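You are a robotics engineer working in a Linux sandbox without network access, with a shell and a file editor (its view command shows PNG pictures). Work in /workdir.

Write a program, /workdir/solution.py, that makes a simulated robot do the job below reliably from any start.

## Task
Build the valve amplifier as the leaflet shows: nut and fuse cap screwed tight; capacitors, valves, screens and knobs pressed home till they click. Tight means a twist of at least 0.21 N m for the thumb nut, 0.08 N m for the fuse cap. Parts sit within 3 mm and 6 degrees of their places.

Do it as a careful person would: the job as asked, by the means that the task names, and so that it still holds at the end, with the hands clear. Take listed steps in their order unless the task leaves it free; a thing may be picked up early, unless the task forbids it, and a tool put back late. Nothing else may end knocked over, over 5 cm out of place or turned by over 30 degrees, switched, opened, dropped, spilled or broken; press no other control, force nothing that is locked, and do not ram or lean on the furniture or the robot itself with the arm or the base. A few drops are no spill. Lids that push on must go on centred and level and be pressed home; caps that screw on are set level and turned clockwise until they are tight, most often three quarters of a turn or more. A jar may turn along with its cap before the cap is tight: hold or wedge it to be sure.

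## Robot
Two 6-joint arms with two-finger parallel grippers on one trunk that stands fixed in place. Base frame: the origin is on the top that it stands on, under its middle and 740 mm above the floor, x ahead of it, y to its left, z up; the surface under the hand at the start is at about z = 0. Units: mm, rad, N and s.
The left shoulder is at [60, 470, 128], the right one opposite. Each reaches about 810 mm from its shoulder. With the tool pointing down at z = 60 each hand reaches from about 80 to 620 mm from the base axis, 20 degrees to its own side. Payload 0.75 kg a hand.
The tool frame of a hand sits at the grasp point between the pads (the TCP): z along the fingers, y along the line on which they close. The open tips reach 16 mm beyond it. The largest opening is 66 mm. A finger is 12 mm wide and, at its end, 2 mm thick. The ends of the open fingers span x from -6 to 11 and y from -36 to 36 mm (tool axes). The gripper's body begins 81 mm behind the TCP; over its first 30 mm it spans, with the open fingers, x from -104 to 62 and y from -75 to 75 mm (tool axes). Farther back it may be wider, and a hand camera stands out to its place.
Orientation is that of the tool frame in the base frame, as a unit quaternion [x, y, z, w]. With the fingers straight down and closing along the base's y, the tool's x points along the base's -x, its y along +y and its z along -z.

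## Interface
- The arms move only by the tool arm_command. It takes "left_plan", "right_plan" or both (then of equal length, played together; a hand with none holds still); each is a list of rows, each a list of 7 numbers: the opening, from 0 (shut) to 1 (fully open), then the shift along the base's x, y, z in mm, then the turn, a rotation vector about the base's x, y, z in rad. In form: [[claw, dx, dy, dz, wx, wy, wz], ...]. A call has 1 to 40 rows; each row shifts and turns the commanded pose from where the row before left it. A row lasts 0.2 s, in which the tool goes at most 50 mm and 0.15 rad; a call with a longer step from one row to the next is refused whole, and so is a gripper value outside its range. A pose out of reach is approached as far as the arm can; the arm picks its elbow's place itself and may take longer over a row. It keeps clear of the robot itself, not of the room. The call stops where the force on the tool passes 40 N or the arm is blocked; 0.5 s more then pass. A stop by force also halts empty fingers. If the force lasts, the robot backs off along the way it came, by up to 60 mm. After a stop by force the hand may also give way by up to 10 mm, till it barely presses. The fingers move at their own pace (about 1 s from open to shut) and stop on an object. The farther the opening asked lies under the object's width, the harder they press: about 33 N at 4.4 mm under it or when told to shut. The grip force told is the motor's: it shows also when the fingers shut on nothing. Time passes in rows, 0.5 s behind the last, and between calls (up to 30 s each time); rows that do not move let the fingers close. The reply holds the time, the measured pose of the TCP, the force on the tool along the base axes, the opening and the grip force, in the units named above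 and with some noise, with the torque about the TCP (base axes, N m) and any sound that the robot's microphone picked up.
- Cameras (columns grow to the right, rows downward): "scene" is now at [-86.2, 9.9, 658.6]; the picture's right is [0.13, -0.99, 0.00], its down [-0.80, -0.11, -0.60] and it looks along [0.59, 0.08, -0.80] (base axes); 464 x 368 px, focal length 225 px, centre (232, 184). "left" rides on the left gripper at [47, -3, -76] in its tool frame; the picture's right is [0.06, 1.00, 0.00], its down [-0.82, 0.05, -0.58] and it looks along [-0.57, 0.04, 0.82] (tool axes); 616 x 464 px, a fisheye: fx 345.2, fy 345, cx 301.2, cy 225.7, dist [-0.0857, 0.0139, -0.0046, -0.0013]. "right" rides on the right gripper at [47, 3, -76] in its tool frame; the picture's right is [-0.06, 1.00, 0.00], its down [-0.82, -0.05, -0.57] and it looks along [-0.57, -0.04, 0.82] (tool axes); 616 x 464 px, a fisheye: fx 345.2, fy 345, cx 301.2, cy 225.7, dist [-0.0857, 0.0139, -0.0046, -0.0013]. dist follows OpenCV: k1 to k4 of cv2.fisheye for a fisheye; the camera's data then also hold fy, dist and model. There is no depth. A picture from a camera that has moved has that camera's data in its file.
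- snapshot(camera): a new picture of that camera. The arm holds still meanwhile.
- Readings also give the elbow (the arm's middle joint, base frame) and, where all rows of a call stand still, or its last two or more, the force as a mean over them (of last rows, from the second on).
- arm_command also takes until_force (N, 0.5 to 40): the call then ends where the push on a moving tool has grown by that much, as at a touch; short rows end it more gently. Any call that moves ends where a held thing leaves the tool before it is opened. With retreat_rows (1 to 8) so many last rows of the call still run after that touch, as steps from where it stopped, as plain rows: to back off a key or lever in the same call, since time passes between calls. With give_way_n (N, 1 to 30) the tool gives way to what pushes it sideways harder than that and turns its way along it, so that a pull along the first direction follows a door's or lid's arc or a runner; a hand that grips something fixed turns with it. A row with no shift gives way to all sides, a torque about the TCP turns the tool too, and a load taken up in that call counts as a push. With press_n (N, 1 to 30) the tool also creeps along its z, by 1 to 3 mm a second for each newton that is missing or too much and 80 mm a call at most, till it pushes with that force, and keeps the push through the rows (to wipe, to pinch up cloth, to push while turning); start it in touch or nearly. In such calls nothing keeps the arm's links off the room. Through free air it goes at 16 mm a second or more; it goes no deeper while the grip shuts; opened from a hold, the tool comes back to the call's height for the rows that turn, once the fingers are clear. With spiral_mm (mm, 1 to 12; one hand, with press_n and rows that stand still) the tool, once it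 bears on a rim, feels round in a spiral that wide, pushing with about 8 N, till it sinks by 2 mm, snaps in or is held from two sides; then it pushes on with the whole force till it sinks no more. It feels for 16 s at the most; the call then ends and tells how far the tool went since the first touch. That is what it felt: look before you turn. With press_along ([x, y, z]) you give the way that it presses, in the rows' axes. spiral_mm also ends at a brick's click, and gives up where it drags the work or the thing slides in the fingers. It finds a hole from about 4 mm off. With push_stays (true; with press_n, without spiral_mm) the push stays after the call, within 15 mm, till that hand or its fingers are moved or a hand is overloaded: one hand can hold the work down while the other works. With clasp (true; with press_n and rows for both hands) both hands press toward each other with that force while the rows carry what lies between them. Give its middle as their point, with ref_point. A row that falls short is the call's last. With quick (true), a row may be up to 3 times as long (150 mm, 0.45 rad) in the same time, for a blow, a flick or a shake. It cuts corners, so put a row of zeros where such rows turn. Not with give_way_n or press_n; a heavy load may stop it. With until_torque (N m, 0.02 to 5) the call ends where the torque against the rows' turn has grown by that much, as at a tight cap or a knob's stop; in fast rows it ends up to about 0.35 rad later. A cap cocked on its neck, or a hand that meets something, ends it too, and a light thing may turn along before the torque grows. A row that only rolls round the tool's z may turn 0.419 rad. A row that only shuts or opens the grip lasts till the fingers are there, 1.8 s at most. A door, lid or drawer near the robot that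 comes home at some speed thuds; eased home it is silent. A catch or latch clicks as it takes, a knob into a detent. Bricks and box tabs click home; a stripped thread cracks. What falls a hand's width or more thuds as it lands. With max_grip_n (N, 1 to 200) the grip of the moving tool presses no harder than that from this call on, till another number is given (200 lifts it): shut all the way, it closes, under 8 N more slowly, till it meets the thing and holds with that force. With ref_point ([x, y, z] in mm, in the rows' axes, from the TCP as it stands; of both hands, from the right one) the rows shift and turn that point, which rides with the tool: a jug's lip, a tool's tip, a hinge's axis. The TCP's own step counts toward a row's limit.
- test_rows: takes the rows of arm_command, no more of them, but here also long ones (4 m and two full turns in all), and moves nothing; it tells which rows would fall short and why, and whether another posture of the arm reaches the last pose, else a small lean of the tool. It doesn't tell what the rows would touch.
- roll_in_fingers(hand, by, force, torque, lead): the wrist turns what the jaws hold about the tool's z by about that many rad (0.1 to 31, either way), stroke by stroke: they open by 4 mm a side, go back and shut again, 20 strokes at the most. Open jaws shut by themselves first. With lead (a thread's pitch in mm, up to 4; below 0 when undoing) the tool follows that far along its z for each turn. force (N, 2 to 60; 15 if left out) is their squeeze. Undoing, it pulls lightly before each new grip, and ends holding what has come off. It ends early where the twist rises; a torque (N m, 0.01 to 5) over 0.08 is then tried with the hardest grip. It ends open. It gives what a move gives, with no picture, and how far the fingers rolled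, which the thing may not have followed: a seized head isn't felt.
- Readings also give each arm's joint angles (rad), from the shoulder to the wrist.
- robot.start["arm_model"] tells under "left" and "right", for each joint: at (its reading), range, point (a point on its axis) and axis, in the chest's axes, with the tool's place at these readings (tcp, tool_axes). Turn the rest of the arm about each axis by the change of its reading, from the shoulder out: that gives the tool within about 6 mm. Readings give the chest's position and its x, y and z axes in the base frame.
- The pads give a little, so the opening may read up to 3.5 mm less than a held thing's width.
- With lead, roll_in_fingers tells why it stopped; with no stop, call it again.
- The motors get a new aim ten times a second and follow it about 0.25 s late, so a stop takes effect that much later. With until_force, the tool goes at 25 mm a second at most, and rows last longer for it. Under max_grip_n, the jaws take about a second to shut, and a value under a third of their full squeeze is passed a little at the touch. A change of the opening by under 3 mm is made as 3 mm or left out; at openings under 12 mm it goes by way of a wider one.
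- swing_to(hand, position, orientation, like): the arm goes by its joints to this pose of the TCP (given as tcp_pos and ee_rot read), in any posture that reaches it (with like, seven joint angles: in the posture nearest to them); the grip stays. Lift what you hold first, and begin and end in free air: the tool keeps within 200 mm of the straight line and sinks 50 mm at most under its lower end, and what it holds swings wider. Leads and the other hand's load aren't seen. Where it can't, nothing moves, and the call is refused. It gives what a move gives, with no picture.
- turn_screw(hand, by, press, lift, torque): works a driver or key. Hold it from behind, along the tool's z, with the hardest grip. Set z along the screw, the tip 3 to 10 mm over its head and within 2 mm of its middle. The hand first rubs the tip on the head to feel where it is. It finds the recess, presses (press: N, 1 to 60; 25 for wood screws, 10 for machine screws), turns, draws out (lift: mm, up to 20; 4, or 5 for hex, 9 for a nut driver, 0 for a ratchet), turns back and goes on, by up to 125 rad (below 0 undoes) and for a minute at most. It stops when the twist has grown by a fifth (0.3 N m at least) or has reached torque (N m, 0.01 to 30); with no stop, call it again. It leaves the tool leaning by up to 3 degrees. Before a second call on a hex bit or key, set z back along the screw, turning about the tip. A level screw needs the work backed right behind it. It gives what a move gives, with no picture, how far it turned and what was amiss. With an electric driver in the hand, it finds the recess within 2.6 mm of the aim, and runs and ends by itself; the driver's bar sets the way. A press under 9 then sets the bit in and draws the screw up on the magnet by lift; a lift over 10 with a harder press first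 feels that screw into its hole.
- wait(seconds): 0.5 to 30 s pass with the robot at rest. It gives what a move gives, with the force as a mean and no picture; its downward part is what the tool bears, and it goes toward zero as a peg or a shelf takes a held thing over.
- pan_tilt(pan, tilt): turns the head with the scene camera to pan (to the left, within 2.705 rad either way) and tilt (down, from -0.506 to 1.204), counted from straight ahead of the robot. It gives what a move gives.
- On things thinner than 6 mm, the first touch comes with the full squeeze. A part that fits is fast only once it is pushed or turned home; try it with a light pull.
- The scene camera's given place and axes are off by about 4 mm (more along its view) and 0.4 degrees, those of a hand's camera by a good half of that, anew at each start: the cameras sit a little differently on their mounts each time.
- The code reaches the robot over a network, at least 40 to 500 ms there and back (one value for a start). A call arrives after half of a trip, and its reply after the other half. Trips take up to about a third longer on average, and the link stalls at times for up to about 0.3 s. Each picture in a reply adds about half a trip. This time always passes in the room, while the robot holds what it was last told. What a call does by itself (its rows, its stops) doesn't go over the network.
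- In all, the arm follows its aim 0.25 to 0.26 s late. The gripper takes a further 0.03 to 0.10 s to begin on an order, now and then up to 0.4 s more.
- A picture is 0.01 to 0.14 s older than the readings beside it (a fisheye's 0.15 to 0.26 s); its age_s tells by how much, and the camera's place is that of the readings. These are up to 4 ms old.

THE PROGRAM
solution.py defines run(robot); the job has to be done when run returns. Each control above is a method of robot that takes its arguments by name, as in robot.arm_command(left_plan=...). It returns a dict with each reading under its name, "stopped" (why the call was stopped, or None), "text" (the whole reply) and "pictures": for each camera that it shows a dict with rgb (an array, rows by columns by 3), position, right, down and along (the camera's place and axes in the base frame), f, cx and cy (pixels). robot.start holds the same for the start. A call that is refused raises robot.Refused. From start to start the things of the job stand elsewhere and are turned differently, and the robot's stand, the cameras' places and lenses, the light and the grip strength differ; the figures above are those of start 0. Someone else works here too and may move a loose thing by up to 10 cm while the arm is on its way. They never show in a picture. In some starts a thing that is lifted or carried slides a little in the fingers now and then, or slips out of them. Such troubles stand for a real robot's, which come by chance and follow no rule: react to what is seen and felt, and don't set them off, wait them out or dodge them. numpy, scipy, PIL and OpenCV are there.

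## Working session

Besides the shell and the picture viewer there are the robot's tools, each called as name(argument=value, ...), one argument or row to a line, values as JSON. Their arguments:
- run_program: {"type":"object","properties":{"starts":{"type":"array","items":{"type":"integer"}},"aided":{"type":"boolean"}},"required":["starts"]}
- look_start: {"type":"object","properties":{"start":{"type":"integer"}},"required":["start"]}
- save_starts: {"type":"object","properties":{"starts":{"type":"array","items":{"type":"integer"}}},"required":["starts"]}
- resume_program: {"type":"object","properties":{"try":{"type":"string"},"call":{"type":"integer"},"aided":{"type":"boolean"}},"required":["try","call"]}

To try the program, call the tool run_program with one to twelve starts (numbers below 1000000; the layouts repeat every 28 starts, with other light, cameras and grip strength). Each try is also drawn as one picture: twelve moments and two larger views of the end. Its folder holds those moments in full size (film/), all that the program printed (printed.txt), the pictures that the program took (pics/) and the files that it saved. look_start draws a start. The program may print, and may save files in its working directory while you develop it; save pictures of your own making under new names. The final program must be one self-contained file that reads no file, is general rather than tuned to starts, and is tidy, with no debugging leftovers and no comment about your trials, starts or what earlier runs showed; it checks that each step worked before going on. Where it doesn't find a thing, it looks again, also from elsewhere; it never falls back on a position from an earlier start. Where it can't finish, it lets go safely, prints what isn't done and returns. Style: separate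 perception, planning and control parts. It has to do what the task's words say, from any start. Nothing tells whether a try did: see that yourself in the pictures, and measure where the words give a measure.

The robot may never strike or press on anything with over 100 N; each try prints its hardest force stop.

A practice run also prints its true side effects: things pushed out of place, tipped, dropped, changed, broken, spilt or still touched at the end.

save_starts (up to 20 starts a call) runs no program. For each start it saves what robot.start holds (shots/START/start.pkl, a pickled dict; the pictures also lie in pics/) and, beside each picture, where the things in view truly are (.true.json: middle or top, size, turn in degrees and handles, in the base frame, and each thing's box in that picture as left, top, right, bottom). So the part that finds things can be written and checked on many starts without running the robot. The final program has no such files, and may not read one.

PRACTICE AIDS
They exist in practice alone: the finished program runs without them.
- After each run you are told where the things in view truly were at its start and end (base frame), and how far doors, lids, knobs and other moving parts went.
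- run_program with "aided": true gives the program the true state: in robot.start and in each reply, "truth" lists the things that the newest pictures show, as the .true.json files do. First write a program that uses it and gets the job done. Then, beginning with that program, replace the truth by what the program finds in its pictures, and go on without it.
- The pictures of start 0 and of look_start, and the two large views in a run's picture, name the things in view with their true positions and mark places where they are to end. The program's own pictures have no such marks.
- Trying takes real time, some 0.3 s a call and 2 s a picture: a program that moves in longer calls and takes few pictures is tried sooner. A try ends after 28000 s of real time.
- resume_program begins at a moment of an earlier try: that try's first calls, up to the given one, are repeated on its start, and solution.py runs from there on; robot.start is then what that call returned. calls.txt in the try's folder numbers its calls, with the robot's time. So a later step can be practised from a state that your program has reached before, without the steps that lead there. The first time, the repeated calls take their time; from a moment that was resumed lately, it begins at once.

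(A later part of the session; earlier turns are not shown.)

View /workdir/v/a.png

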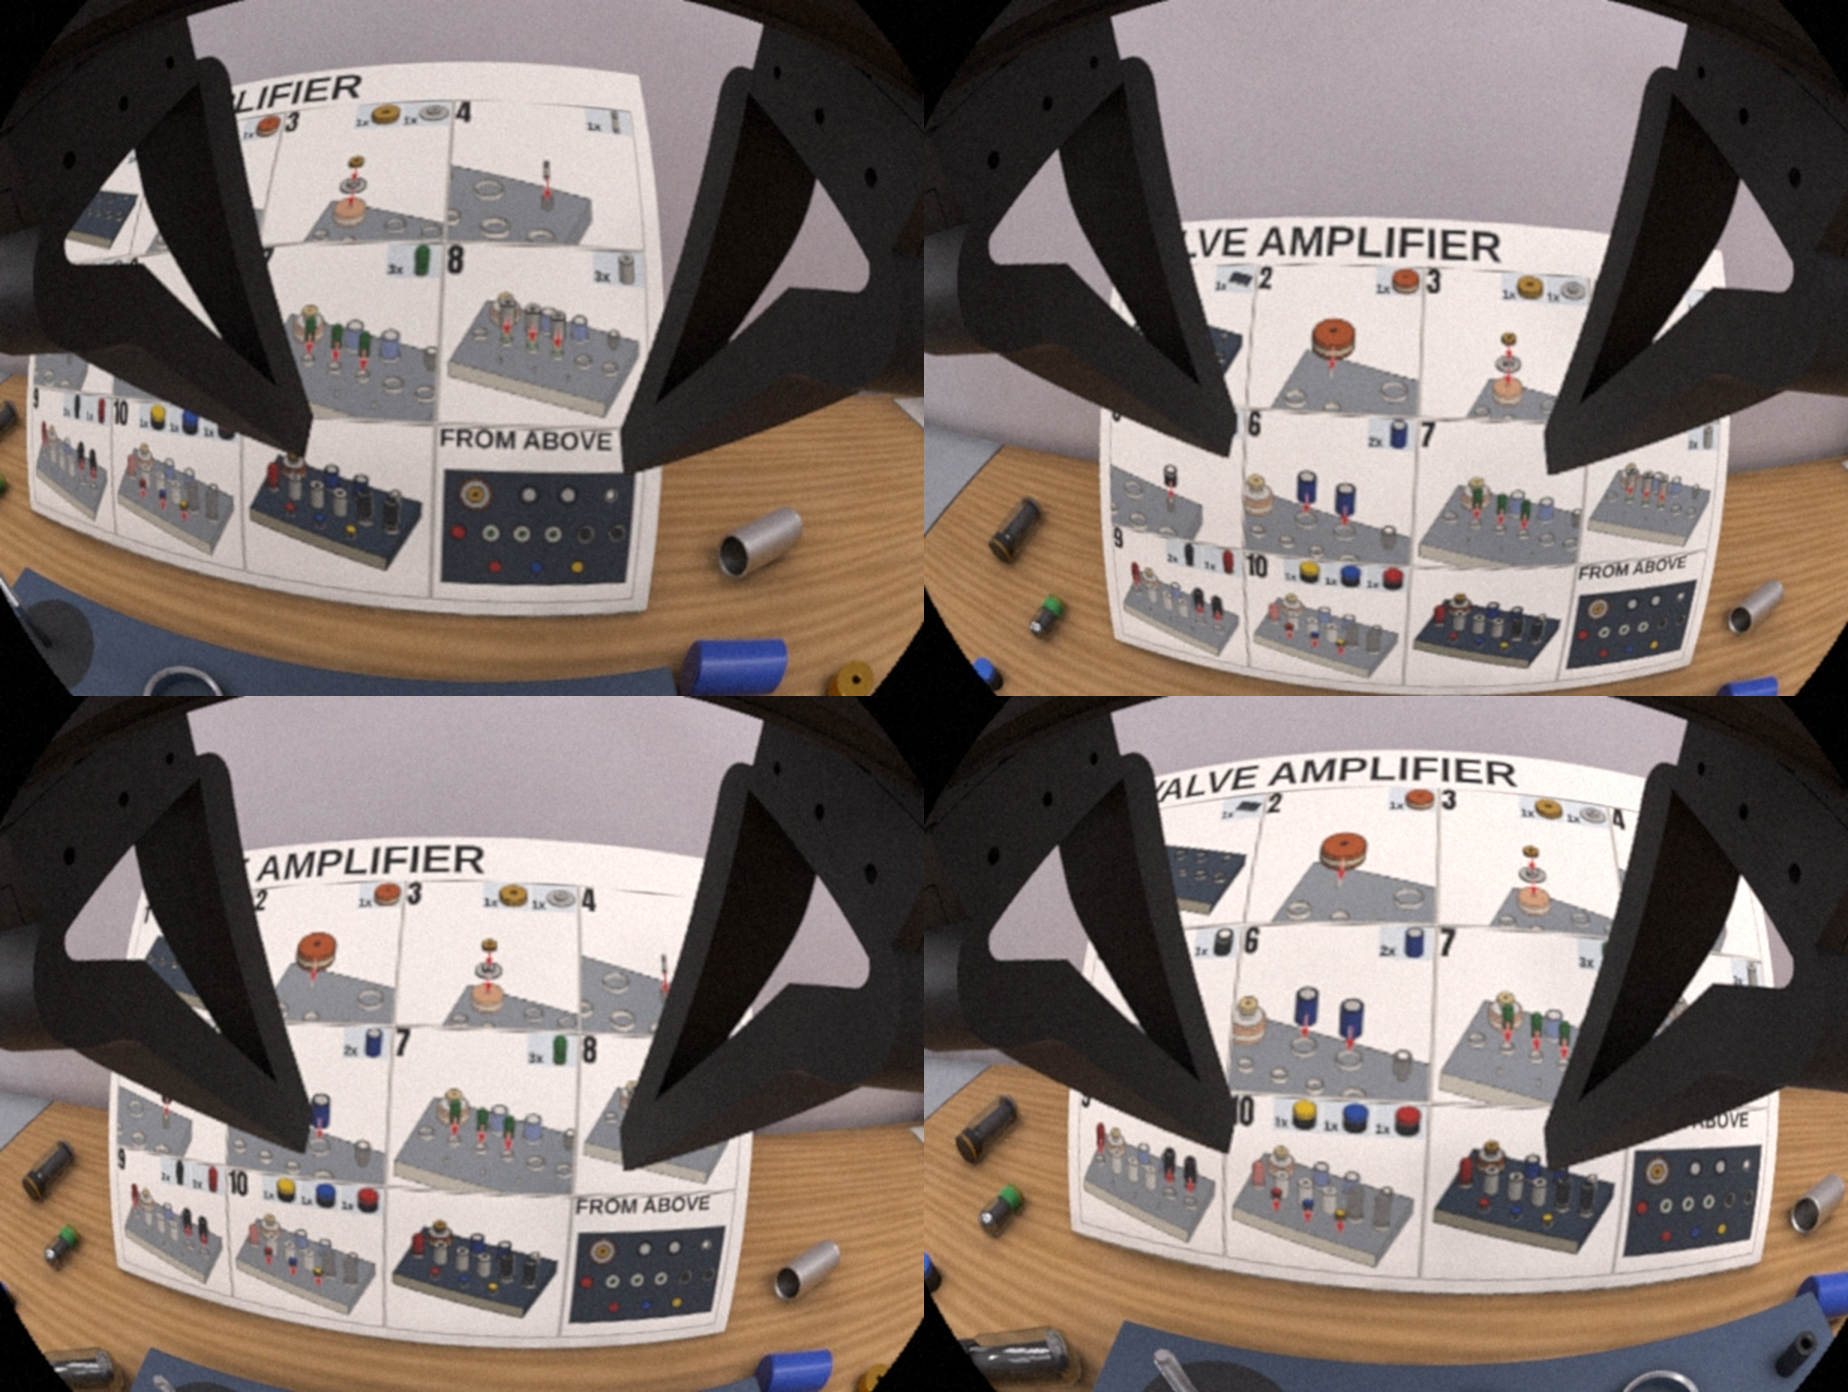

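```bash
mkdir -p /workdir/dev && cd /workdir
cat > dev/exp_base.py <<'EOF'
import numpy as np, pickle, time
from scipy.spatial.transform import Rotation as Rot
LOG=[]
def Rdown(yaw=0,pitch=0,roll=0):
    R0=np.diag([-1.,1,-1])
    return Rot.from_euler('z',yaw).as_matrix()@Rot.from_euler('y',pitch).as_matrix()@Rot.from_euler('x',roll).as_matrix()@R0
class A:
    def __init__(s,robot,h):
        s.r=robot;s.h=h;d=robot.start
        s.p=np.array(d[h+'_tcp_pos']);s.R=Rot.from_quat(d[h+'_ee_rot']).as_matrix();s.g=1.0;s.o=d
    def go(s,p,R,step=45,**k):
        p=np.array(p,float)
        w=Rot.from_matrix(R@s.R.T).as_rotvec();d=p-s.p
        n=int(max(1,np.ceil(np.linalg.norm(d)/step),np.ceil(np.linalg.norm(w)/0.145)))
        rows=[[s.g,*(d/n),*(w/n)]]*n
        t=time.time()
        o=s.r.arm_command(**{s.h+'_plan':[list(map(float,r)) for r in rows]},**k)
        s.p=p;s.R=R;s.o=o
        if 'out of reach' in o['text'] or o['stopped']:
            print('!!',s.h,p,o['stopped'],[l for l in o['text'].split('\n') if 'reach' in l])
            s.p=np.array(o[s.h+'_tcp_pos']);s.R=Rot.from_quat(o[s.h+'_ee_rot']).as_matrix()
        LOG.append(dict(kind='move',h=s.h,p=p,R=R,n=n,o=o,real=time.time()-t))
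        return o
    def snap(s,cam=None):
        t=time.time()
        o=s.r.snapshot(camera=cam or s.h)
        LOG.append(dict(kind='snap',h=cam or s.h,o=o,last=s.o,real=time.time()-t))
        return o
def save(robot):
    pickle.dump(dict(start=robot.start,log=LOG),open('log.pkl','wb'))
EOF
cat dev/exp_base.py > solution.py; cat >> solution.py <<'EOF'
def run(robot):
    t0=time.time()
    L=A(robot,'left');R=A(robot,'right')
    rng=np.random.default_rng(1)
    C=np.array([348,50,40.])
    for a,b,sg in ((L,R,1),(R,L,-1)):
        b.go([250,-sg*330,250],Rdown(0))
        for i in range(22):
            yaw=-sg*(0.9+rng.uniform(-1.6,1.6)) if i%2 else -sg*rng.uniform(0,1.8)
            Rm=Rdown(yaw,rng.uniform(-0.35,0.3),rng.uniform(-0.2,0.2))
            al=Rm@np.array([-0.4,0,0.92]); al/=np.linalg.norm(al)
            tgt=C+np.array([rng.uniform(-40,10),sg*rng.uniform(0,70)-(30 if sg<0 else 0),0])
            z=rng.uniform(120,220)
            cam=tgt-al*(z+70-40)/abs(al[2])
            p=cam-Rm@np.array([47,0,-76.])
            p[0]=min(p[0],370)
            w=p-200*Rm[:,2]-np.array([60,sg*470,128])
            d=np.linalg.norm(w)
            if d>585: p[:2]-=w[:2]/np.linalg.norm(w[:2])*(d-585)*1.2
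            a.go(p,Rm); a.snap()
        a.go([250,sg*330,250],Rdown(0))
    L.snap('scene')
    save(robot); print('real',time.time()-t0, t0)
EOF
```

```text
(no output)
```

run_program(
  starts=[0,4,8],
)

```text
start 0: the program ran to its end; ended at 106 s after 93 calls; force stops 0; side effects: none; picture: runs/005_start0/film.png
truly, at the start (base frame, mm): amplifier chassis middle [348.0, 50.0, 46.0], turned -90.0 degrees; ring transformer middle [306.0, 281.0, 15.0], turned -163.0 degrees; clamp disc middle [333.0, 503.0, 6.0], turned -27.0 degrees; fuse middle [368.0, -166.0, 20.0], turned -111.0 degrees; thumb nut middle [416.0, -222.0, 7.0], turned 70.0 degrees; blue capacitor middle [147.0, 90.0, 15.0], turned -35.0 degrees; blue capacitor middle [451.0, -152.0, 15.0], turned 165.0 degrees; red rectifier valve middle [221.0, -144.0, 13.0], turned 112.0 degrees; large black valve middle [598.0, 454.0, 16.0], turned 178.0 degrees; large black valve middle [409.0, 277.0, 16.0], turned 124.0 degrees; small green valve middle [514.0, 365.0, 10.0], turned -3.0 degrees; valve screen middle [107.0, -8.0, 15.0], turned 62.0 degrees; small green valve middle [358.0, -254.0, 10.0], turned -146.0 degrees; valve screen middle [171.0, 355.0, 15.0], turned -126.0 degrees; small green valve middle [223.0, 435.0, 10.0], turned 142.0 degrees; valve screen middle [537.0, -204.0, 15.0], turned 108.0 degrees
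truly, at the end (base frame, mm): amplifier chassis middle [348.0, 50.0, 46.0], turned -90.0 degrees; ring transformer middle [306.0, 281.0, 15.0], turned -163.0 degrees; clamp disc middle [333.0, 503.0, 6.0], turned -27.0 degrees; fuse middle [368.0, -166.0, 20.0], turned -111.0 degrees; thumb nut middle [416.0, -222.0, 7.0], turned 70.0 degrees; blue capacitor middle [147.0, 90.0, 15.0], turned -35.0 degrees; blue capacitor middle [451.0, -152.0, 15.0], turned 165.0 degrees; red rectifier valve middle [221.0, -144.0, 13.0], turned 112.0 degrees; large black valve middle [598.0, 454.0, 16.0], turned 178.0 degrees; large black valve middle [409.0, 277.0, 16.0], turned 124.0 degrees; small green valve middle [514.0, 365.0, 10.0], turned -3.0 degrees; valve screen middle [107.0, -8.0, 15.0], turned 62.0 degrees; small green valve middle [358.0, -254.0, 10.0], turned -146.0 degrees; valve screen middle [171.0, 355.0, 15.0], turned -126.0 degrees; small green valve middle [223.0, 435.0, 10.0], turned 142.0 degrees; valve screen middle [537.0, -204.0, 15.0], turned 108.0 degrees
real 203.13742685317993 1798171285.6874566

start 4: the program ran to its end; ended at 132 s after 93 calls; force stops 0; side effects: none; picture: runs/005_start4/film.png
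truly, at the start (base frame, mm): amplifier chassis middle [348.0, 50.0, 46.0], turned -90.0 degrees; ring transformer middle [532.0, 376.0, 15.0], turned 87.0 degrees; clamp disc middle [276.0, 341.0, 6.0], turned 85.0 degrees; fuse middle [412.0, -153.0, 20.0], turned -110.0 degrees; thumb nut middle [375.0, -226.0, 7.0], turned 24.0 degrees; blue capacitor middle [275.0, -166.0, 15.0], turned 114.0 degrees; blue capacitor middle [185.0, -92.0, 15.0], turned -104.0 degrees; red rectifier valve middle [591.0, -320.0, 13.0], turned 36.0 degrees; large black valve middle [405.0, 366.0, 16.0], turned -19.0 degrees; large black valve middle [467.0, 267.0, 16.0], turned -26.0 degrees; small green valve middle [193.0, 486.0, 10.0], turned -65.0 degrees; valve screen middle [121.0, -74.0, 15.0], turned -72.0 degrees; small green valve middle [480.0, -87.0, 10.0], turned 161.0 degrees; valve screen middle [169.0, 199.0, 15.0], turned -55.0 degrees; small green valve middle [226.0, 264.0, 10.0], turned 175.0 degrees; valve screen middle [490.0, -215.0, 15.0], turned -167.0 degrees
truly, at the end (base frame, mm): amplifier chassis middle [348.0, 50.0, 46.0], turned -90.0 degrees; ring transformer middle [532.0, 376.0, 15.0], turned 87.0 degrees; clamp disc middle [276.0, 341.0, 6.0], turned 85.0 degrees; fuse middle [412.0, -153.0, 20.0], turned -110.0 degrees; thumb nut middle [375.0, -226.0, 7.0], turned 24.0 degrees; blue capacitor middle [275.0, -166.0, 15.0], turned 114.0 degrees; blue capacitor middle [185.0, -92.0, 15.0], turned -104.0 degrees; red rectifier valve middle [591.0, -320.0, 13.0], turned 36.0 degrees; large black valve middle [405.0, 366.0, 16.0], turned -19.0 degrees; large black valve middle [467.0, 267.0, 16.0], turned -26.0 degrees; small green valve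 middle [193.0, 486.0, 10.0], turned -65.0 degrees; valve screen middle [121.0, -74.0, 15.0], turned -72.0 degrees; valve screen middle [169.0, 199.0, 15.0], turned -55.0 degrees; small green valve middle [226.0, 264.0, 10.0], turned 175.0 degrees; valve screen middle [490.0, -215.0, 15.0], turned -167.0 degrees; red knob middle [175.0, 2.0, 10.0], turned 76.0 degrees
real 222.65761923789978 1798171286.6140206

start 8: the program ran to its end; ended at 108 s after 93 calls; force stops 0; side effects: none; picture: runs/005_start8/film.png
truly, at the start (base frame, mm): amplifier chassis middle [348.0, 50.0, 46.0], turned -90.0 degrees; ring transformer middle [406.0, 318.0, 15.0], turned -49.0 degrees; clamp disc middle [128.0, 179.0, 6.0], turned -34.0 degrees; fuse middle [267.0, -154.0, 20.0], turned -57.0 degrees; thumb nut middle [475.0, -302.0, 7.0], turned -67.0 degrees; blue capacitor middle [181.0, -155.0, 15.0], turned -72.0 degrees; blue capacitor middle [87.0, -185.0, 15.0], turned -97.0 degrees; red rectifier valve middle [459.0, -180.0, 13.0], turned -172.0 degrees; large black valve middle [307.0, 306.0, 16.0], turned -96.0 degrees; large black valve middle [397.0, 428.0, 16.0], turned 69.0 degrees; small green valve middle [236.0, 476.0, 10.0], turned -170.0 degrees; valve screen middle [205.0, -46.0, 15.0], turned -69.0 degrees; small green valve middle [220.0, -284.0, 10.0], turned -126.0 degrees; valve screen middle [219.0, 397.0, 15.0], turned -125.0 degrees; small green valve middle [481.0, 214.0, 10.0], turned 113.0 degrees; valve screen middle [554.0, -244.0, 15.0], turned -145.0 degrees
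truly, at the end (base frame, mm): amplifier chassis middle [348.0, 50.0, 46.0], turned -90.0 degrees; ring transformer middle [406.0, 318.0, 15.0], turned -49.0 degrees; clamp disc middle [128.0, 179.0, 6.0], turned -34.0 degrees; fuse middle [267.0, -154.0, 20.0], turned -57.0 degrees; thumb nut middle [475.0, -302.0, 7.0], turned -67.0 degrees; blue capacitor middle [181.0, -155.0, 15.0], turned -72.0 degrees; blue capacitor middle [87.0, -185.0, 15.0], turned -97.0 degrees; red rectifier valve middle [459.0, -180.0, 13.0], turned -172.0 degrees; large black valve middle [307.0, 306.0, 16.0], turned -96.0 degrees; large black valve middle [397.0, 428.0, 16.0], turned 69.0 degrees; small green valve middle [236.0, 476.0, 10.0], turned -170.0 degrees; valve screen middle [205.0, -46.0, 15.0], turned -69.0 degrees; small green valve middle [220.0, -284.0, 10.0], turned -126.0 degrees; valve screen middle [219.0, 397.0, 15.0], turned -125.0 degrees; small green valve middle [481.0, 214.0, 10.0], turned 113.0 degrees; valve screen middle [554.0, -244.0, 15.0], turned -145.0 degrees
real 206.484703540802 1798171285.6848822
```

```bash
cd /workdir; ls runs; ls runs/005*
```

```text
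002_start1
004_start0
005_start0
005_start4
005_start8
runs/005_start0:
calls.txt
film
film.png
log.pkl
pics
printed.txt
solution.py

runs/005_start4:
calls.txt
film
film.png
log.pkl
pics
printed.txt
solution.py

runs/005_start8:
calls.txt
film
film.png
log.pkl
pics
printed.txt
solution.py
```

```bash
cd /workdir; cat > dev/tools.py <<'EOF'
import numpy as np, pickle, cv2
from scipy.spatial.transform import Rotation as Rot
def load(run): return pickle.load(open(f'/workdir/runs/{run}/log.pkl','rb'))
def snaps(D,h=None):
    return [(e['h'],e['o']['pictures'][e['h']],e['last']) for e in D['log'] if e['kind']=='snap' and (e['h']==h if h else e['h']!='scene')]
def campose(p):
    R=np.array([p['right'],p['down'],p['along']]).T
    u,_,vt=np.linalg.svd(R); return u@vt,np.array(p['position'])
def proj(p,X,R=None,t=None):
    if R is None: R,t=campose(p)
    Y=(X-t)@R
    if 'dist' not in p: return np.stack([p['f']*Y[...,0]/Y[...,2]+p['cx'],p['f']*Y[...,1]/Y[...,2]+p['cy']],-1)
    r=np.hypot(Y[...,0],Y[...,1])+1e-9; th=np.arctan2(r,Y[...,2]); k=p['dist']; t2=th*th
    d=th*(1+t2*(k[0]+t2*(k[1]+t2*(k[2]+t2*k[3]))))/r
    return np.stack([p['f']*Y[...,0]*d+p['cx'],p['fy']*Y[...,1]*d+p['cy']],-1)
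def sheet(ims,cols,name,scale=1,labels=None):
    ims=[cv2.resize(i,None,fx=scale,fy=scale,interpolation=cv2.INTER_CUBIC if scale>1 else cv2.INTER_AREA) if scale!=1 else i for i in ims]
    h=max(i.shape[0] for i in ims);w=max(i.shape[1] for i in ims);rows=-(-len(ims)//cols)
    W=np.zeros((rows*h,cols*w,3),np.uint8)
    for k,i in enumerate(ims):
        if i.ndim==2: i=np.dstack([i]*3)
        W[k//cols*h:k//cols*h+i.shape[0],k%cols*w:k%cols*w+i.shape[1]]=i
        if labels: cv2.putText(W,str(labels[k]),(k%cols*w+3,k//cols*h+14),0,0.5,(255,255,0),1)
    cv2.imwrite('/workdir/v/'+name+'.png',W[...,::-1])
EOF
cd dev; python3 -c "
from tools import *
D=load('005_start8'); S=snaps(D)
sheet([S[i][1]['rgb'] for i in (1,4,9,24,29,35)],3,'a')
print([ (round(e['real'],2),e['kind']) for e in D['log'][:10]])
"
```

```text
[(1.53, 'move'), (2.11, 'move'), (2.44, 'snap'), (2.43, 'move'), (2.09, 'snap'), (2.6, 'move'), (2.24, 'snap'), (2.05, 'move'), (1.81, 'snap'), (3.14, 'move')]
```

View /workdir/v/a.png

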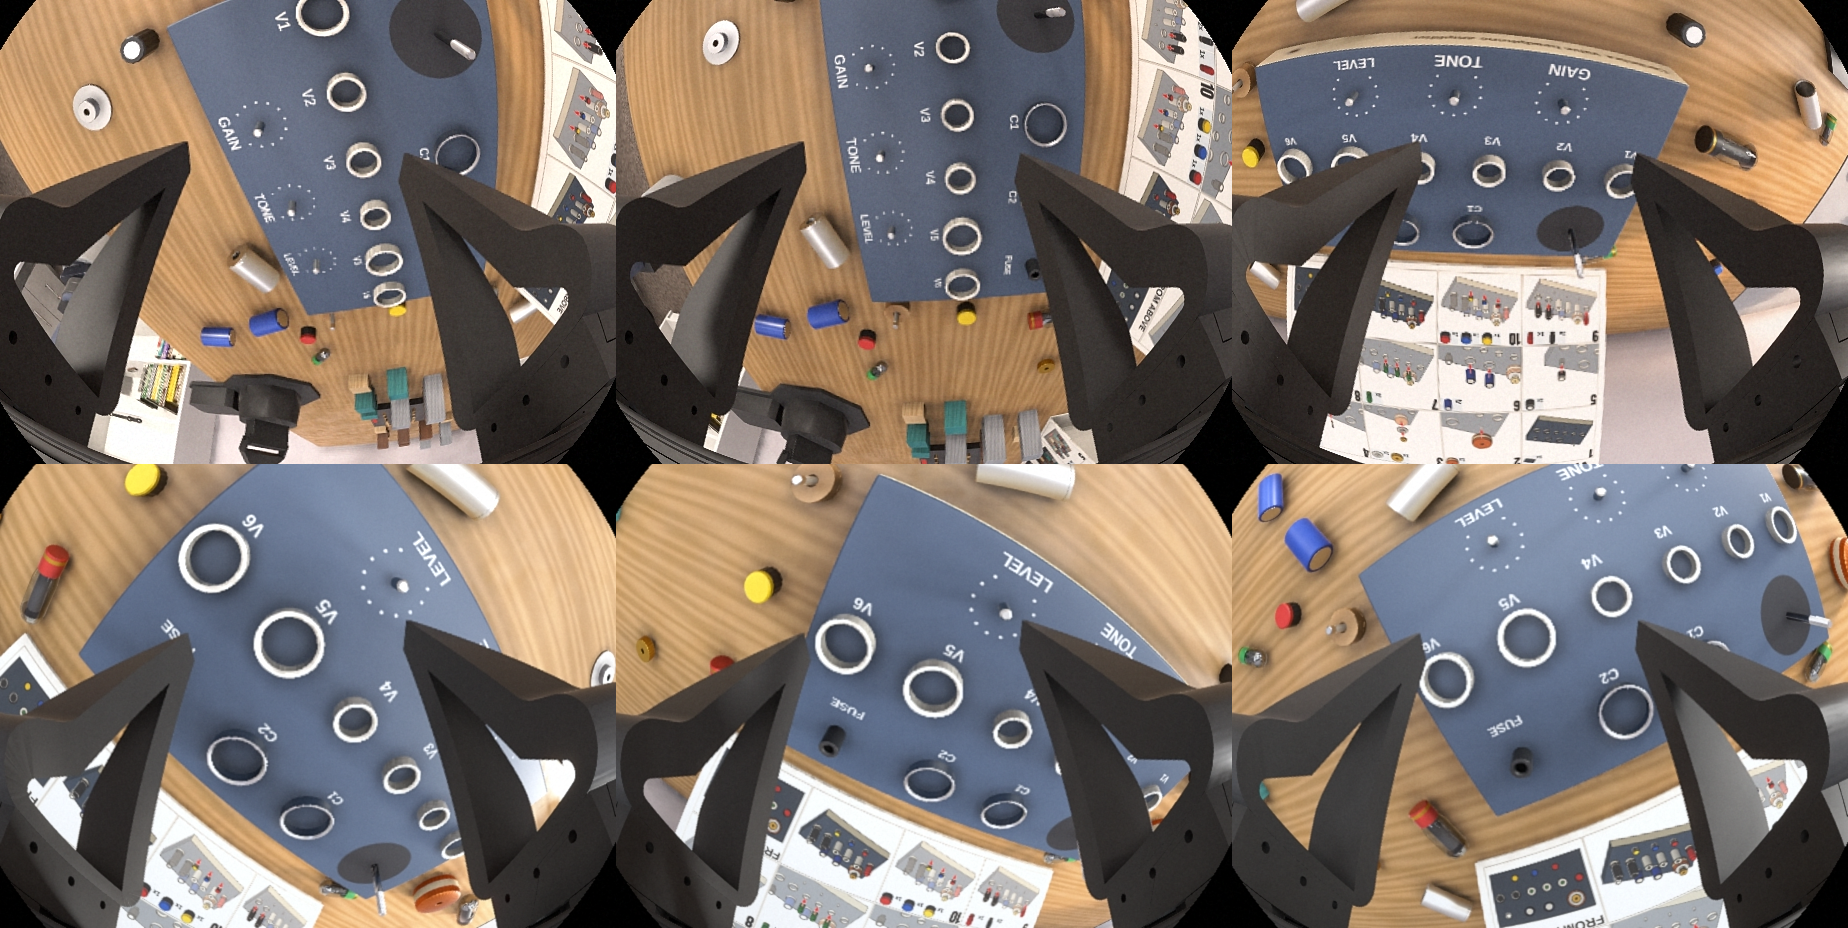

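```bash
cd /workdir/dev; cat > sfm.py <<'EOF'
from tools import *
from scipy.optimize import least_squares
from scipy.sparse import lil_matrix
import sys
def unproj(p,uv):
    x=(uv[...,0]-p['cx'])/p['f'];y=(uv[...,1]-p['cy'])/p['fy'];rd=np.hypot(x,y)+1e-12;th=rd.copy();k=p['dist']
    for _ in range(10):
        t2=th*th; f=th*(1+t2*(k[0]+t2*(k[1]+t2*(k[2]+t2*k[3]))))-rd
        th=th-f/(1+t2*(3*k[0]+t2*(5*k[1]+t2*(7*k[2]+t2*9*k[3]))))
    s=np.sin(th)/rd
    return np.stack([x*s,y*s,np.cos(th)],-1)
def rect(p,R,t,z,res=0.5,x0=-180,x1=180,y0=-120,y1=120):
    xs=np.arange(x0,x1,res);ys=np.arange(y1,y0,-res)
    X,Y=np.meshgrid(xs,ys)
    P=np.stack([348+Y,50-X,np.full_like(X,z)],-1)
    uv=proj(p,P,R,t).astype(np.float32)
    return cv2.remap(p['rgb'],uv[...,0],uv[...,1],cv2.INTER_CUBIC)
if __name__=='__main__':
    D=load('005_start8'); S=snaps(D)
    ims=[]
    for i in (1,4,9,24,29,35):
        p=S[i][1];R,t=campose(p)
        im=rect(p,R,t,40,0.6).copy()
        cv2.rectangle(im,(33,33),(567,367),(255,0,0),1)
        ims.append(im)
    sheet(ims,3,'a')
    im=rect(S[1][1],*campose(S[1][1]),40,0.25)
    p=S[9][1]; im=cv2.resize(p['rgb'][10:110,0:480],None,fx=4,fy=4,interpolation=cv2.INTER_CUBIC)[::-1,::-1]
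    cv2.imwrite('../v/b.png',im[...,::-1])
EOF
python3 sfm.py
```

```text
(no output)
```

View /workdir/v/a.png

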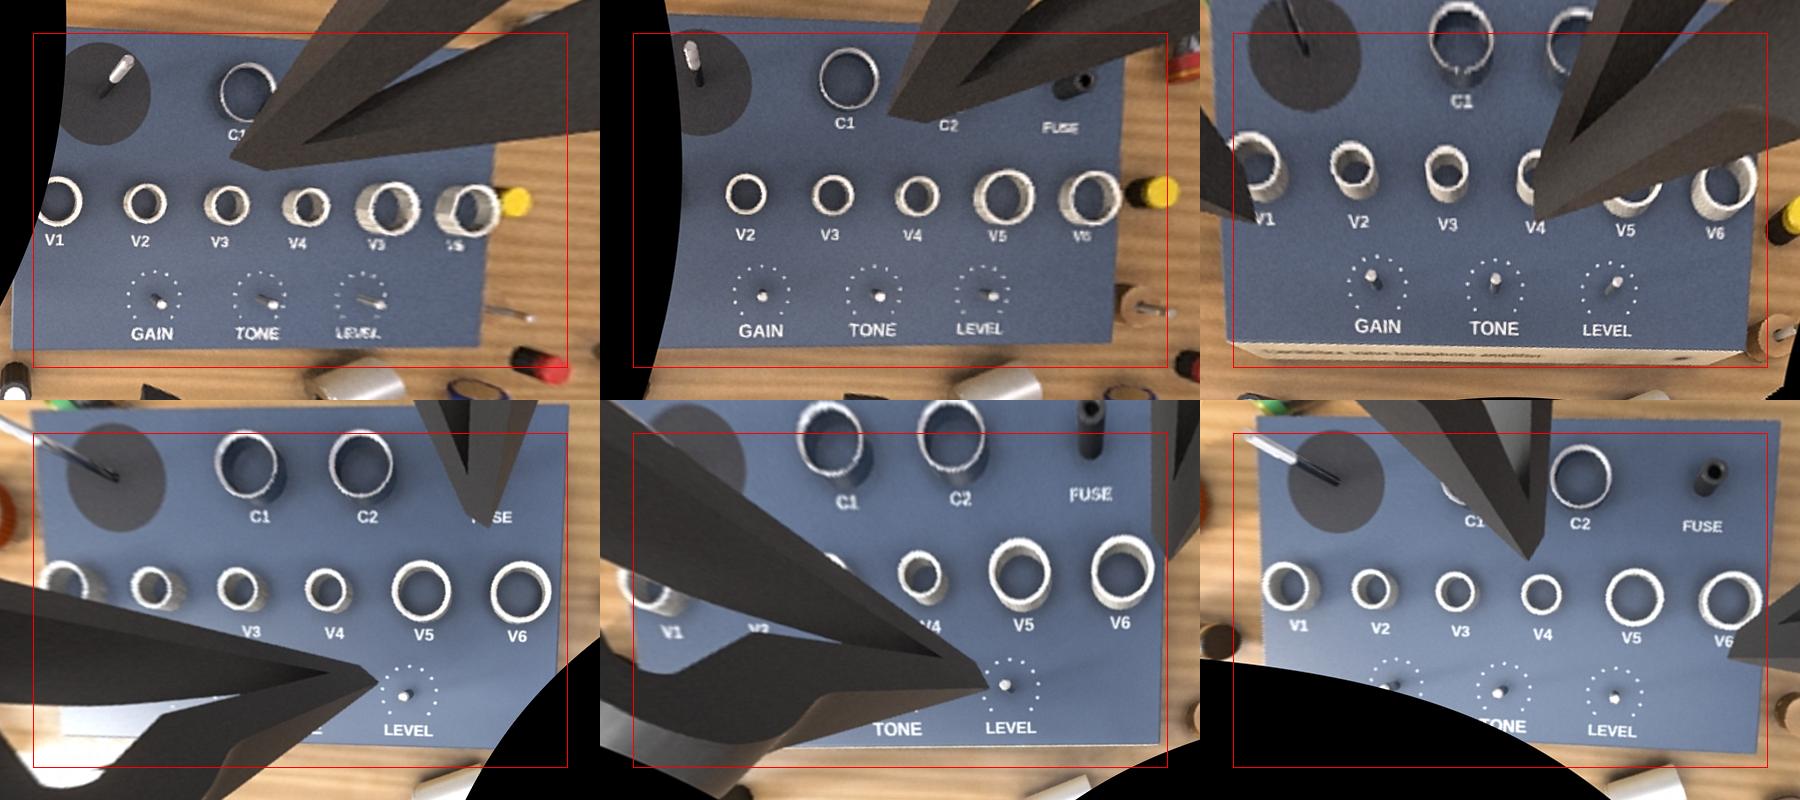

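```bash
cd /workdir/dev; cat > fitmodel.py <<'EOF'
from sfm import *
# chassis frame: x along V1->V6, y to the back, z up, origin on the table
def to_ch(R,t):
    Q=np.array([[0,-1,0],[1,0,0],[0,0,1.]])
    return Q@R,Q@(t-np.array([348,50,0.]))
M0=dict(H=40,pad=[-112,58,33],
 V1=[-135,-8,12.5,15.5,10],V2=[-82,-8,9,12,10],V3=[-30,-8,9,12,10],V4=[22,-8,9,12,10],V5=[80,-8,14,17.5,10],V6=[137,-8,14,17.5,10],
 C1=[-25,58,16,18,14],C2=[40,58,16,18,14],K1=[-72,-64,16.5,135],K2=[0,-64,16.5,135],K3=[72,-64,16.5,135])
def rectc(p,R,t,z,res,lim=(230,170),img=None):
    xs=np.arange(-lim[0],lim[0],res);ys=np.arange(-lim[1],lim[1],res)
    X,Y=np.meshgrid(xs,ys)
    uv=proj(p,np.stack([X,Y,np.full_like(X,z)],-1),R,t).astype(np.float32)
    return cv2.remap(p['rgb'] if img is None else img,uv[...,0],uv[...,1],cv2.INTER_LINEAR)
def finger_mask(S):
    A=np.array([cv2.GaussianBlur(s[1]['rgb'],(0,0),1.5).astype(np.float32) for s in S])
    m=(np.percentile(A.max(-1),60,axis=0)<85)&(np.percentile((A.max(-1)-A.min(-1)),70,axis=0)<22)
    m=cv2.morphologyEx(m.astype(np.uint8),cv2.MORPH_OPEN,np.ones((3,3)))
    m=cv2.morphologyEx(m,cv2.MORPH_CLOSE,np.ones((25,25)))
    return cv2.dilate(m,np.ones((11,11)))
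def feat(p):
    a=cv2.GaussianBlur(p['rgb'],(0,0),0.8).astype(np.float32)+8
    return np.log(a[...,2]/a[...,0]), np.log(a.mean(-1))
def pose_fit(p,R,t,X,uv,w=None):
    def f(x):
        return np.r_[(proj(p,X,Rot.from_rotvec(x[:3]).as_matrix()@R,t+x[3:])-uv).ravel(),x[3:]*0.2]
    x=least_squares(f,np.zeros(6)).x
    return Rot.from_rotvec(x[:3]).as_matrix()@R,t+x[3:]
def coarse(p,R,t,fm,M):
    res=2.;b,g=feat(p)
    valid=rectc(p,R,t,40,res,img=(1-fm).astype(np.float32))>0.99
    B=np.clip(rectc(p,R,t,40,res,img=b)*5,-1,1)*valid
    G=rectc(p,R,t,40,res,img=g); G=np.clip(G-cv2.medianBlur(np.clip(G*40,0,255).astype(np.uint8),15)/40,0,0.6).astype(np.float32)*valid*(cv2.blur(B,(15,15))>0)
    G=cv2.GaussianBlur(G,(0,0),1)
    best=None
    for sc in np.arange(0.88,1.13,0.03):
      for a in np.radians(np.arange(-8,8.1,2)):
        A=sc*np.array([[np.cos(a),-np.sin(a)],[np.sin(a),np.cos(a)]])
        T=-np.ones((125,185),np.float32);c=np.array([92,62]);T2=np.zeros_like(T)
        cv2.fillPoly(T,[np.round((np.array([[-160,-100],[160,-100],[160,100],[-160,100]])@A.T/res+c)*16).astype(np.int32)],1,shift=4)
        for k,v in M.items():
            if k[0] in 'VC':
                q=t[:2]+(np.array(v[:2])-t[:2])*(t[2]-40)/(t[2]-40-v[4])
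                cv2.circle(T2,tuple(np.round((A@q/res+c)*16).astype(int)),int((v[2]+v[3])/2/res*16*sc),1,2,shift=4)
        T2=cv2.GaussianBlur(T2,(0,0),1); T2-=cv2.blur(T2,(15,15))
        r=cv2.matchTemplate(B.astype(np.float32),T+1,cv2.TM_CCORR)+30*cv2.matchTemplate(G.astype(np.float32),T2,cv2.TM_CCORR)
        _,mx,_,loc=cv2.minMaxLoc(r)
        if best is None or mx>best[0]: best=(mx,A,(np.array(loc)+c)*res-np.array([230,170]))
    _,A,d=best
    g=np.array([[x,y] for x in range(-160,161,20) for y in range(-100,101,20)],float)
    uv=proj(p,np.c_[g@A.T+d,np.full(len(g),40)],R,t)
    ok=(uv[:,0]>0)&(uv[:,0]<616)&(uv[:,1]>0)&(uv[:,1]<400)
    return pose_fit(p,R,t,np.c_[g,np.full(len(g),40)][ok],uv[ok])
def samples(M):
    "points, normals (3d), kind: 0 blue edge, 1 ridge bright, 2 dark->light edge"
    X=[];N=[];K=[];H=M['H']
    for s in (-1,1):
        for x in np.arange(-155,156,6.): X.append([x,s*100,H]);N.append([0,s,0]);K.append(0)
        for y in np.arange(-95,96,6.): X.append([s*160,y,H]);N.append([s,0,0]);K.append(0)
    for a in np.arange(32)*np.pi/16:
        n=np.array([np.cos(a),np.sin(a),0]);v=M['pad']
        X.append(np.array([v[0],v[1],H])+v[2]*n);N.append(-n);K.append(0)
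    for k,v in M.items():
        if k[0] in 'VC':
            for a in np.arange(24)*np.pi/12:
                n=np.array([np.cos(a),np.sin(a),0]);c=np.array([v[0],v[1],H+v[4]])
                if k[0]=='V':
                    X.append(c+v[2]*n);N.append(n);K.append(2)
                    X.append(c+v[3]*n);N.append(-n);K.append(2)
                else:
                    X.append(c+(v[2]+v[3])/2*n);N.append(n);K.append(1)
        if k[0]=='K':
            for a in np.radians(np.linspace(-v[3],v[3],11)):
                for n in ([1,0,0],[0,1,0]):
                    X.append([v[0]+v[2]*np.sin(a),v[1]+v[2]*np.cos(a),H]);N.append(n);K.append(3)
    return np.array(X),np.array(N,float),np.array(K)
def measure(p,R,t,fm,M,rng,F):
    X,N,K=samples(M);uv=proj(p,X,R,t)
    T=np.cross(N,[0,0,1.]);tv=proj(p,X+T*0.1,R,t)-uv;nv=proj(p,X+N*0.1,R,t)-uv
    n=np.stack([-tv[:,1],tv[:,0]],1);n/=np.linalg.norm(n,axis=1,keepdims=True);n*=np.sign((n*nv).sum(1))[:,None]
    s=np.arange(-rng-2,rng+2.01,0.25)
    P=(uv[:,None]+s[None,:,None]*n[:,None]).astype(np.float32)
    g=lambda im:cv2.remap(im,P[...,0],P[...,1],cv2.INTER_LINEAR,borderValue=1 if im is fm else 0)
    b=g(F[0]);l=g(F[1]);bad=g(fm).max(1)>0
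    l=np.exp(l);l/=np.median(l)
    e=np.where((K==0)[:,None],b[:,6:-10]-b[:,10:-6],np.where((K==2)[:,None],l[:,10:-6]-l[:,6:-10],l[:,8:-8]-(l[:,:-16]+l[:,16:])/2))
    i=e.argmax(1);d=s[8:-8][i];st=e.max(1)
    ok=~bad&(i>0)&(i<e.shape[1]-1)&(st>np.where(K==0,0.05,0.15))&(np.linalg.norm(nv,axis=1)>0.06)
    # polarity of annulus edges: only where a wall is not seen beside them
    view=t-X;f=(view*N).sum(1)/np.linalg.norm(view,axis=1)
    ok&=~((K==2)&(f<-0.03))
    # dots: 2d peak
    for j in np.where((K==3)&~bad)[0]:
        u,v=uv[j];r=int(min(rng,3))+1;x0,y0=int(round(u))-r,int(round(v))-r
        W=np.exp(F[1][max(y0,0):y0+2*r+1,max(x0,0):x0+2*r+1]);ok[j]=False
        if W.shape!=(2*r+1,)*2: continue
        w=np.clip(W-np.median(W)-0.4*(W.max()-np.median(W)),0,None)
        if W.max()<1.15*np.median(W): continue
        yy,xx=np.mgrid[:2*r+1,:2*r+1];c=np.array([(w*xx).sum(),(w*yy).sum()])/w.sum()+[x0,y0]
        d[j]=(c-uv[j])@n[j];ok[j]=True
    return np.where(ok)[0],(uv+d[:,None]*n)[ok],n[ok]
def track(p,R,t,fm,M,rngs=(10,6,4,2.5,2)):
    F=feat(p);X=samples(M)[0]
    for r in rngs:
        idx,q,n=measure(p,R,t,fm,M,r,F)
        f=lambda x:np.r_[((proj(p,X[idx],Rot.from_rotvec(x[:3]).as_matrix()@R,t+x[3:])-q)*n).sum(1),x[3:]*0.05]
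        o=least_squares(f,np.zeros(6),loss='cauchy',f_scale=max(r/4,0.4),x_scale=[.005]*3+[1]*3);x=o.x
        R,t=Rot.from_rotvec(x[:3]).as_matrix()@R,t+x[3:]
    return R,t,idx,q,n,np.median(np.abs(o.fun))
def draw(p,R,t,M):
    im=cv2.resize(p['rgb'],None,fx=2,fy=2,interpolation=cv2.INTER_CUBIC)
    for u in proj(p,samples(M)[0],R,t): cv2.circle(im,tuple(np.round((u*2+0.5)*4).astype(int)),3,(255,0,0),-1,shift=2)
    return im
if __name__=='__main__':
    V=[]
    for run in ('005_start8','005_start0','005_start4'):
        D=load(run)
        for h in ('left','right'):
            S=snaps(D,h);fm=finger_mask(S).astype(np.float32)
            for _,p,last in S:
                R,t=coarse(p,*to_ch(*campose(p)),fm,M0)
                V.append(dict(run=run,h=h,p=p,last=last,fm=fm,R=R,t=t))
    pickle.dump(V,open('V0.pkl','wb'))
    sheet([draw(v['p'],v['R'],v['t'],M0) for v in V[1:44:5]],3,'a',0.5)
EOF
time python3 fitmodel.py
```

```text
real	3m52.678s
user	3m43.450s
sys	0m9.702s
```

View /workdir/v/a.png

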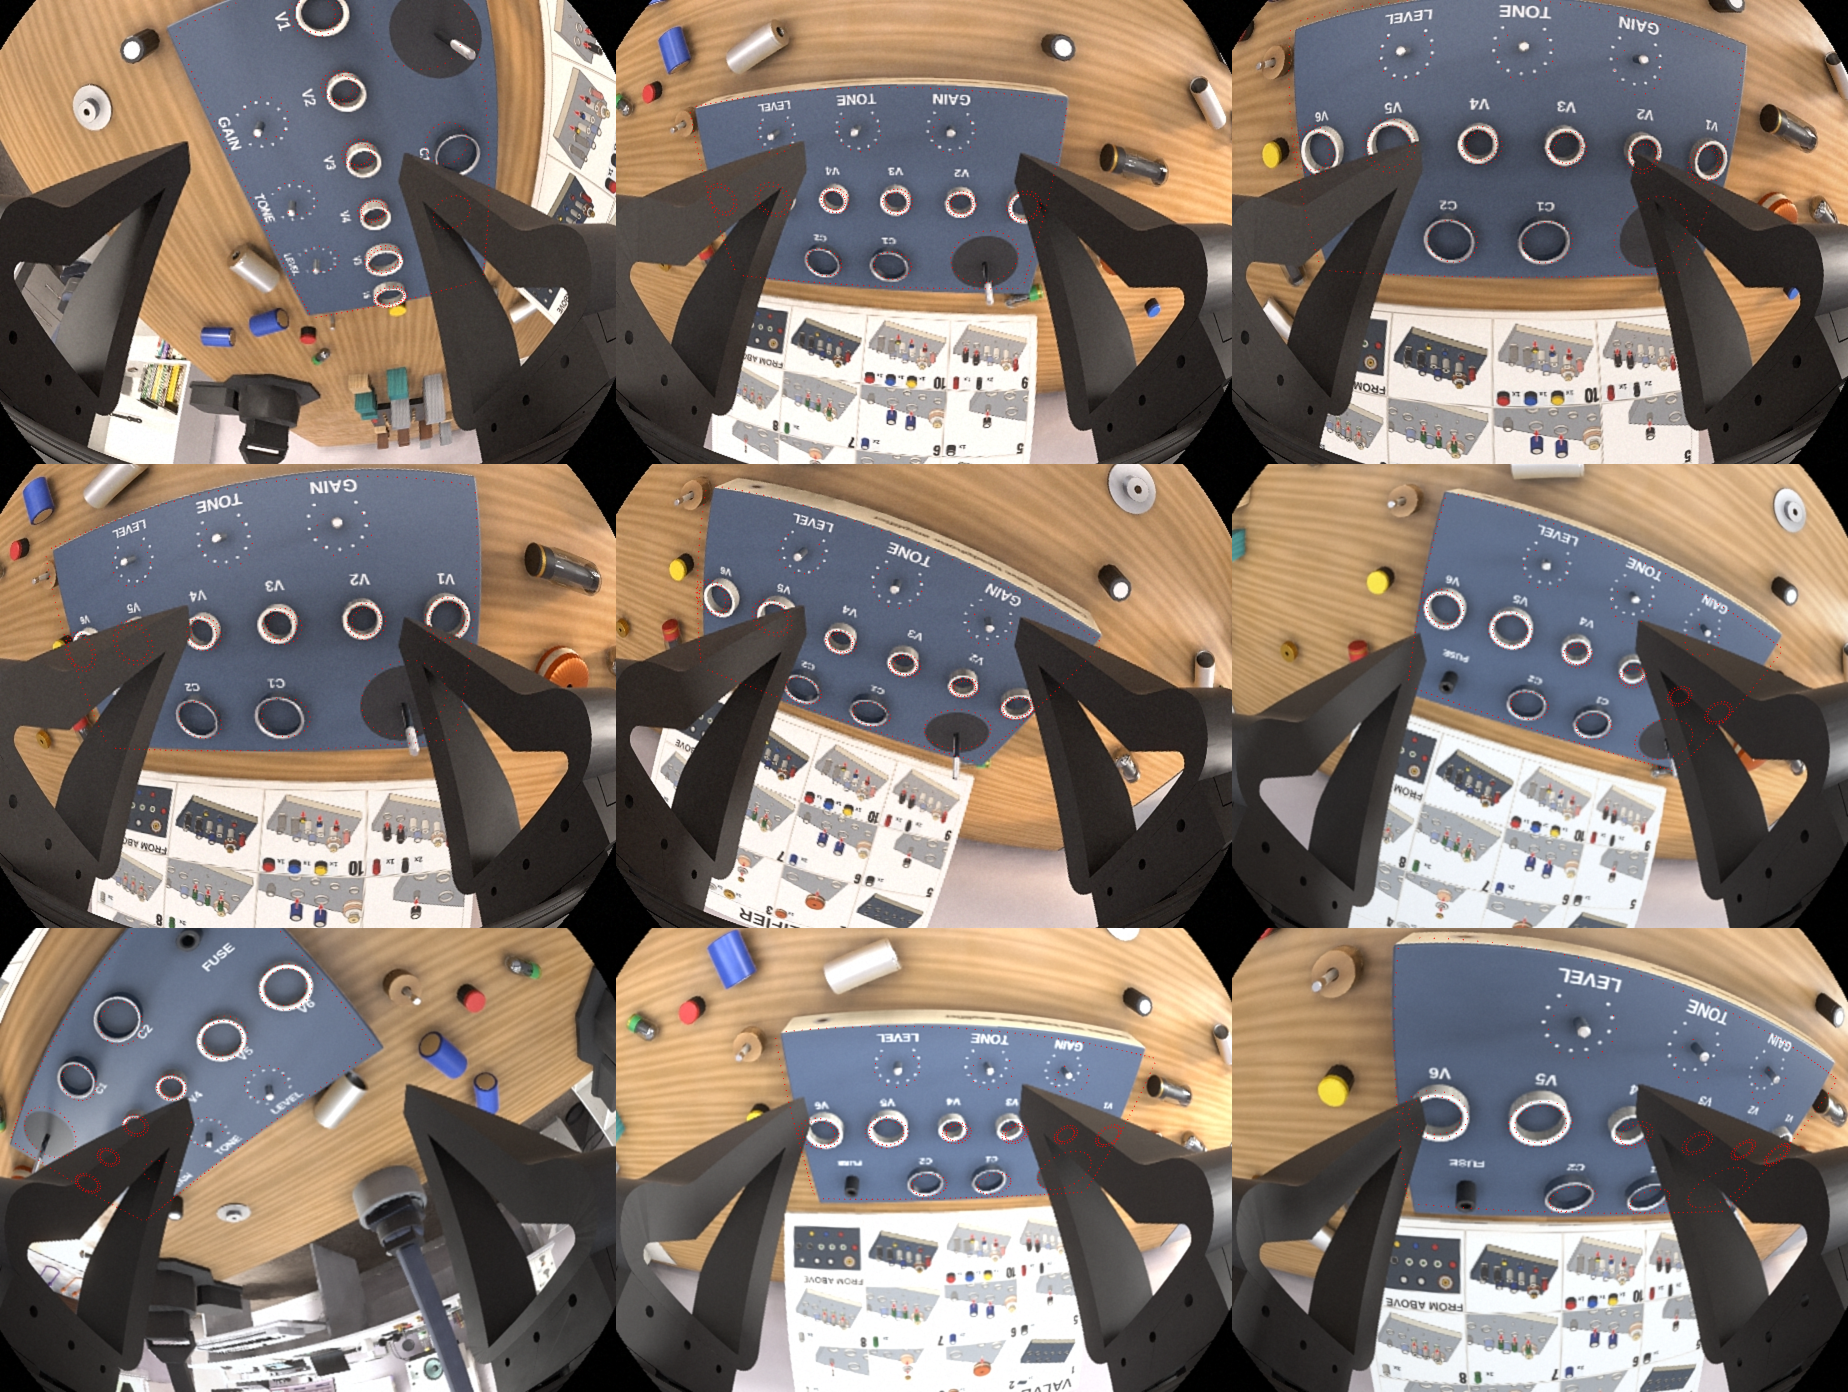

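```bash
cd /workdir/dev; cat > fit2.py <<'EOF'
from fitmodel import *
import copy
V=pickle.load(open('V0.pkl','rb'));M=copy.deepcopy(M0)
keys=[(k,i) for k,v in M.items() if k!='H' for i in range(len(v))]
for it,rngs in enumerate([(8,5),(5,4),(4,3),(3,2),(2,2),(2,1.5)]):
    X0=samples(M)[0];dX=[]
    for k,i in keys:
        M2=copy.deepcopy(M);M2[k][i]+=0.01;dX.append((samples(M2)[0]-X0)/0.01)
    dX=np.array(dX);Hh=np.eye(len(keys))*0.5;g=np.zeros(len(keys));res=[]
    for v in V:
        p=v['p'];R,t,idx,q,n,e=track(p,v['R'],v['t'],v['fm'],M,rngs);v.update(R=R,t=t,e=e,n=len(idx));res.append(e)
        if e>np.median(res)*2 and it>1: continue
        f=lambda X,x:((proj(p,X,Rot.from_rotvec(x[:3]).as_matrix()@R,t+x[3:])-q)*n).sum(1)
        X=X0[idx];r=f(X,np.zeros(6));Jp=np.array([(f(X,d*1e-4)-r)/1e-4 for d in np.eye(6)]).T
        Jm=np.einsum('nk,pnk->np',-Jp[:,3:],dX[:,idx])
        w=1/np.sqrt(1+(r/max(rngs[-1]/3,0.5))**2);Jp*=w[:,None];Jm*=w[:,None];r=r*w
        Jm=Jm-Jp@np.linalg.lstsq(Jp,Jm,rcond=None)[0]
        Hh+=Jm.T@Jm;g+=Jm.T@r
    d=-np.linalg.solve(Hh,g)
    for (k,i),x in zip(keys,d): M[k][i]+=x*1.3
    print(it,np.percentile(res,[50,90,100]))
for k,v in M.items(): print(k,np.round(v,2))
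pickle.dump((M,V),open('V1.pkl','wb'))
sheet([draw(v['p'],v['R'],v['t'],M)[:700,200:1100] for v in (V[16],V[41])],2,'a',1)
EOF
time python3 fit2.py
```

```text
0 [0.7314811  1.03389328 1.39490186]
1 [0.32691567 0.43692479 0.56800819]
2 [0.24928912 0.26815295 0.76284204]
3 [0.23667339 0.25315618 0.49074342]
4 [0.2385023  0.25186196 0.45756325]
5 [0.23425863 0.24962855 0.33775263]
H 40
pad [-108.87   60.45   30.72]
V1 [-135.02   -6.3    12.02   14.9     9.02]
V2 [-80.74  -6.29   9.42  12.03   8.99]
V3 [-28.44  -6.29   9.43  12.1    8.97]
V4 [23.89 -6.32  9.46 12.1   9.07]
V5 [79.21 -6.3  14.01 16.98  9.15]
V6 [135.5   -6.31  13.97  16.95   9.27]
C1 [-20.36  62.09  15.63  17.63   8.97]
C2 [45.07 62.   15.63 17.63  9.17]
K1 [-70.59 -66.62  17.07 134.79]
K2 [ -0.22 -66.61  17.07 134.81]
K3 [ 70.2  -66.6   17.08 134.76]
real	1m12.046s
user	2m9.800s
sys	0m5.580s
```

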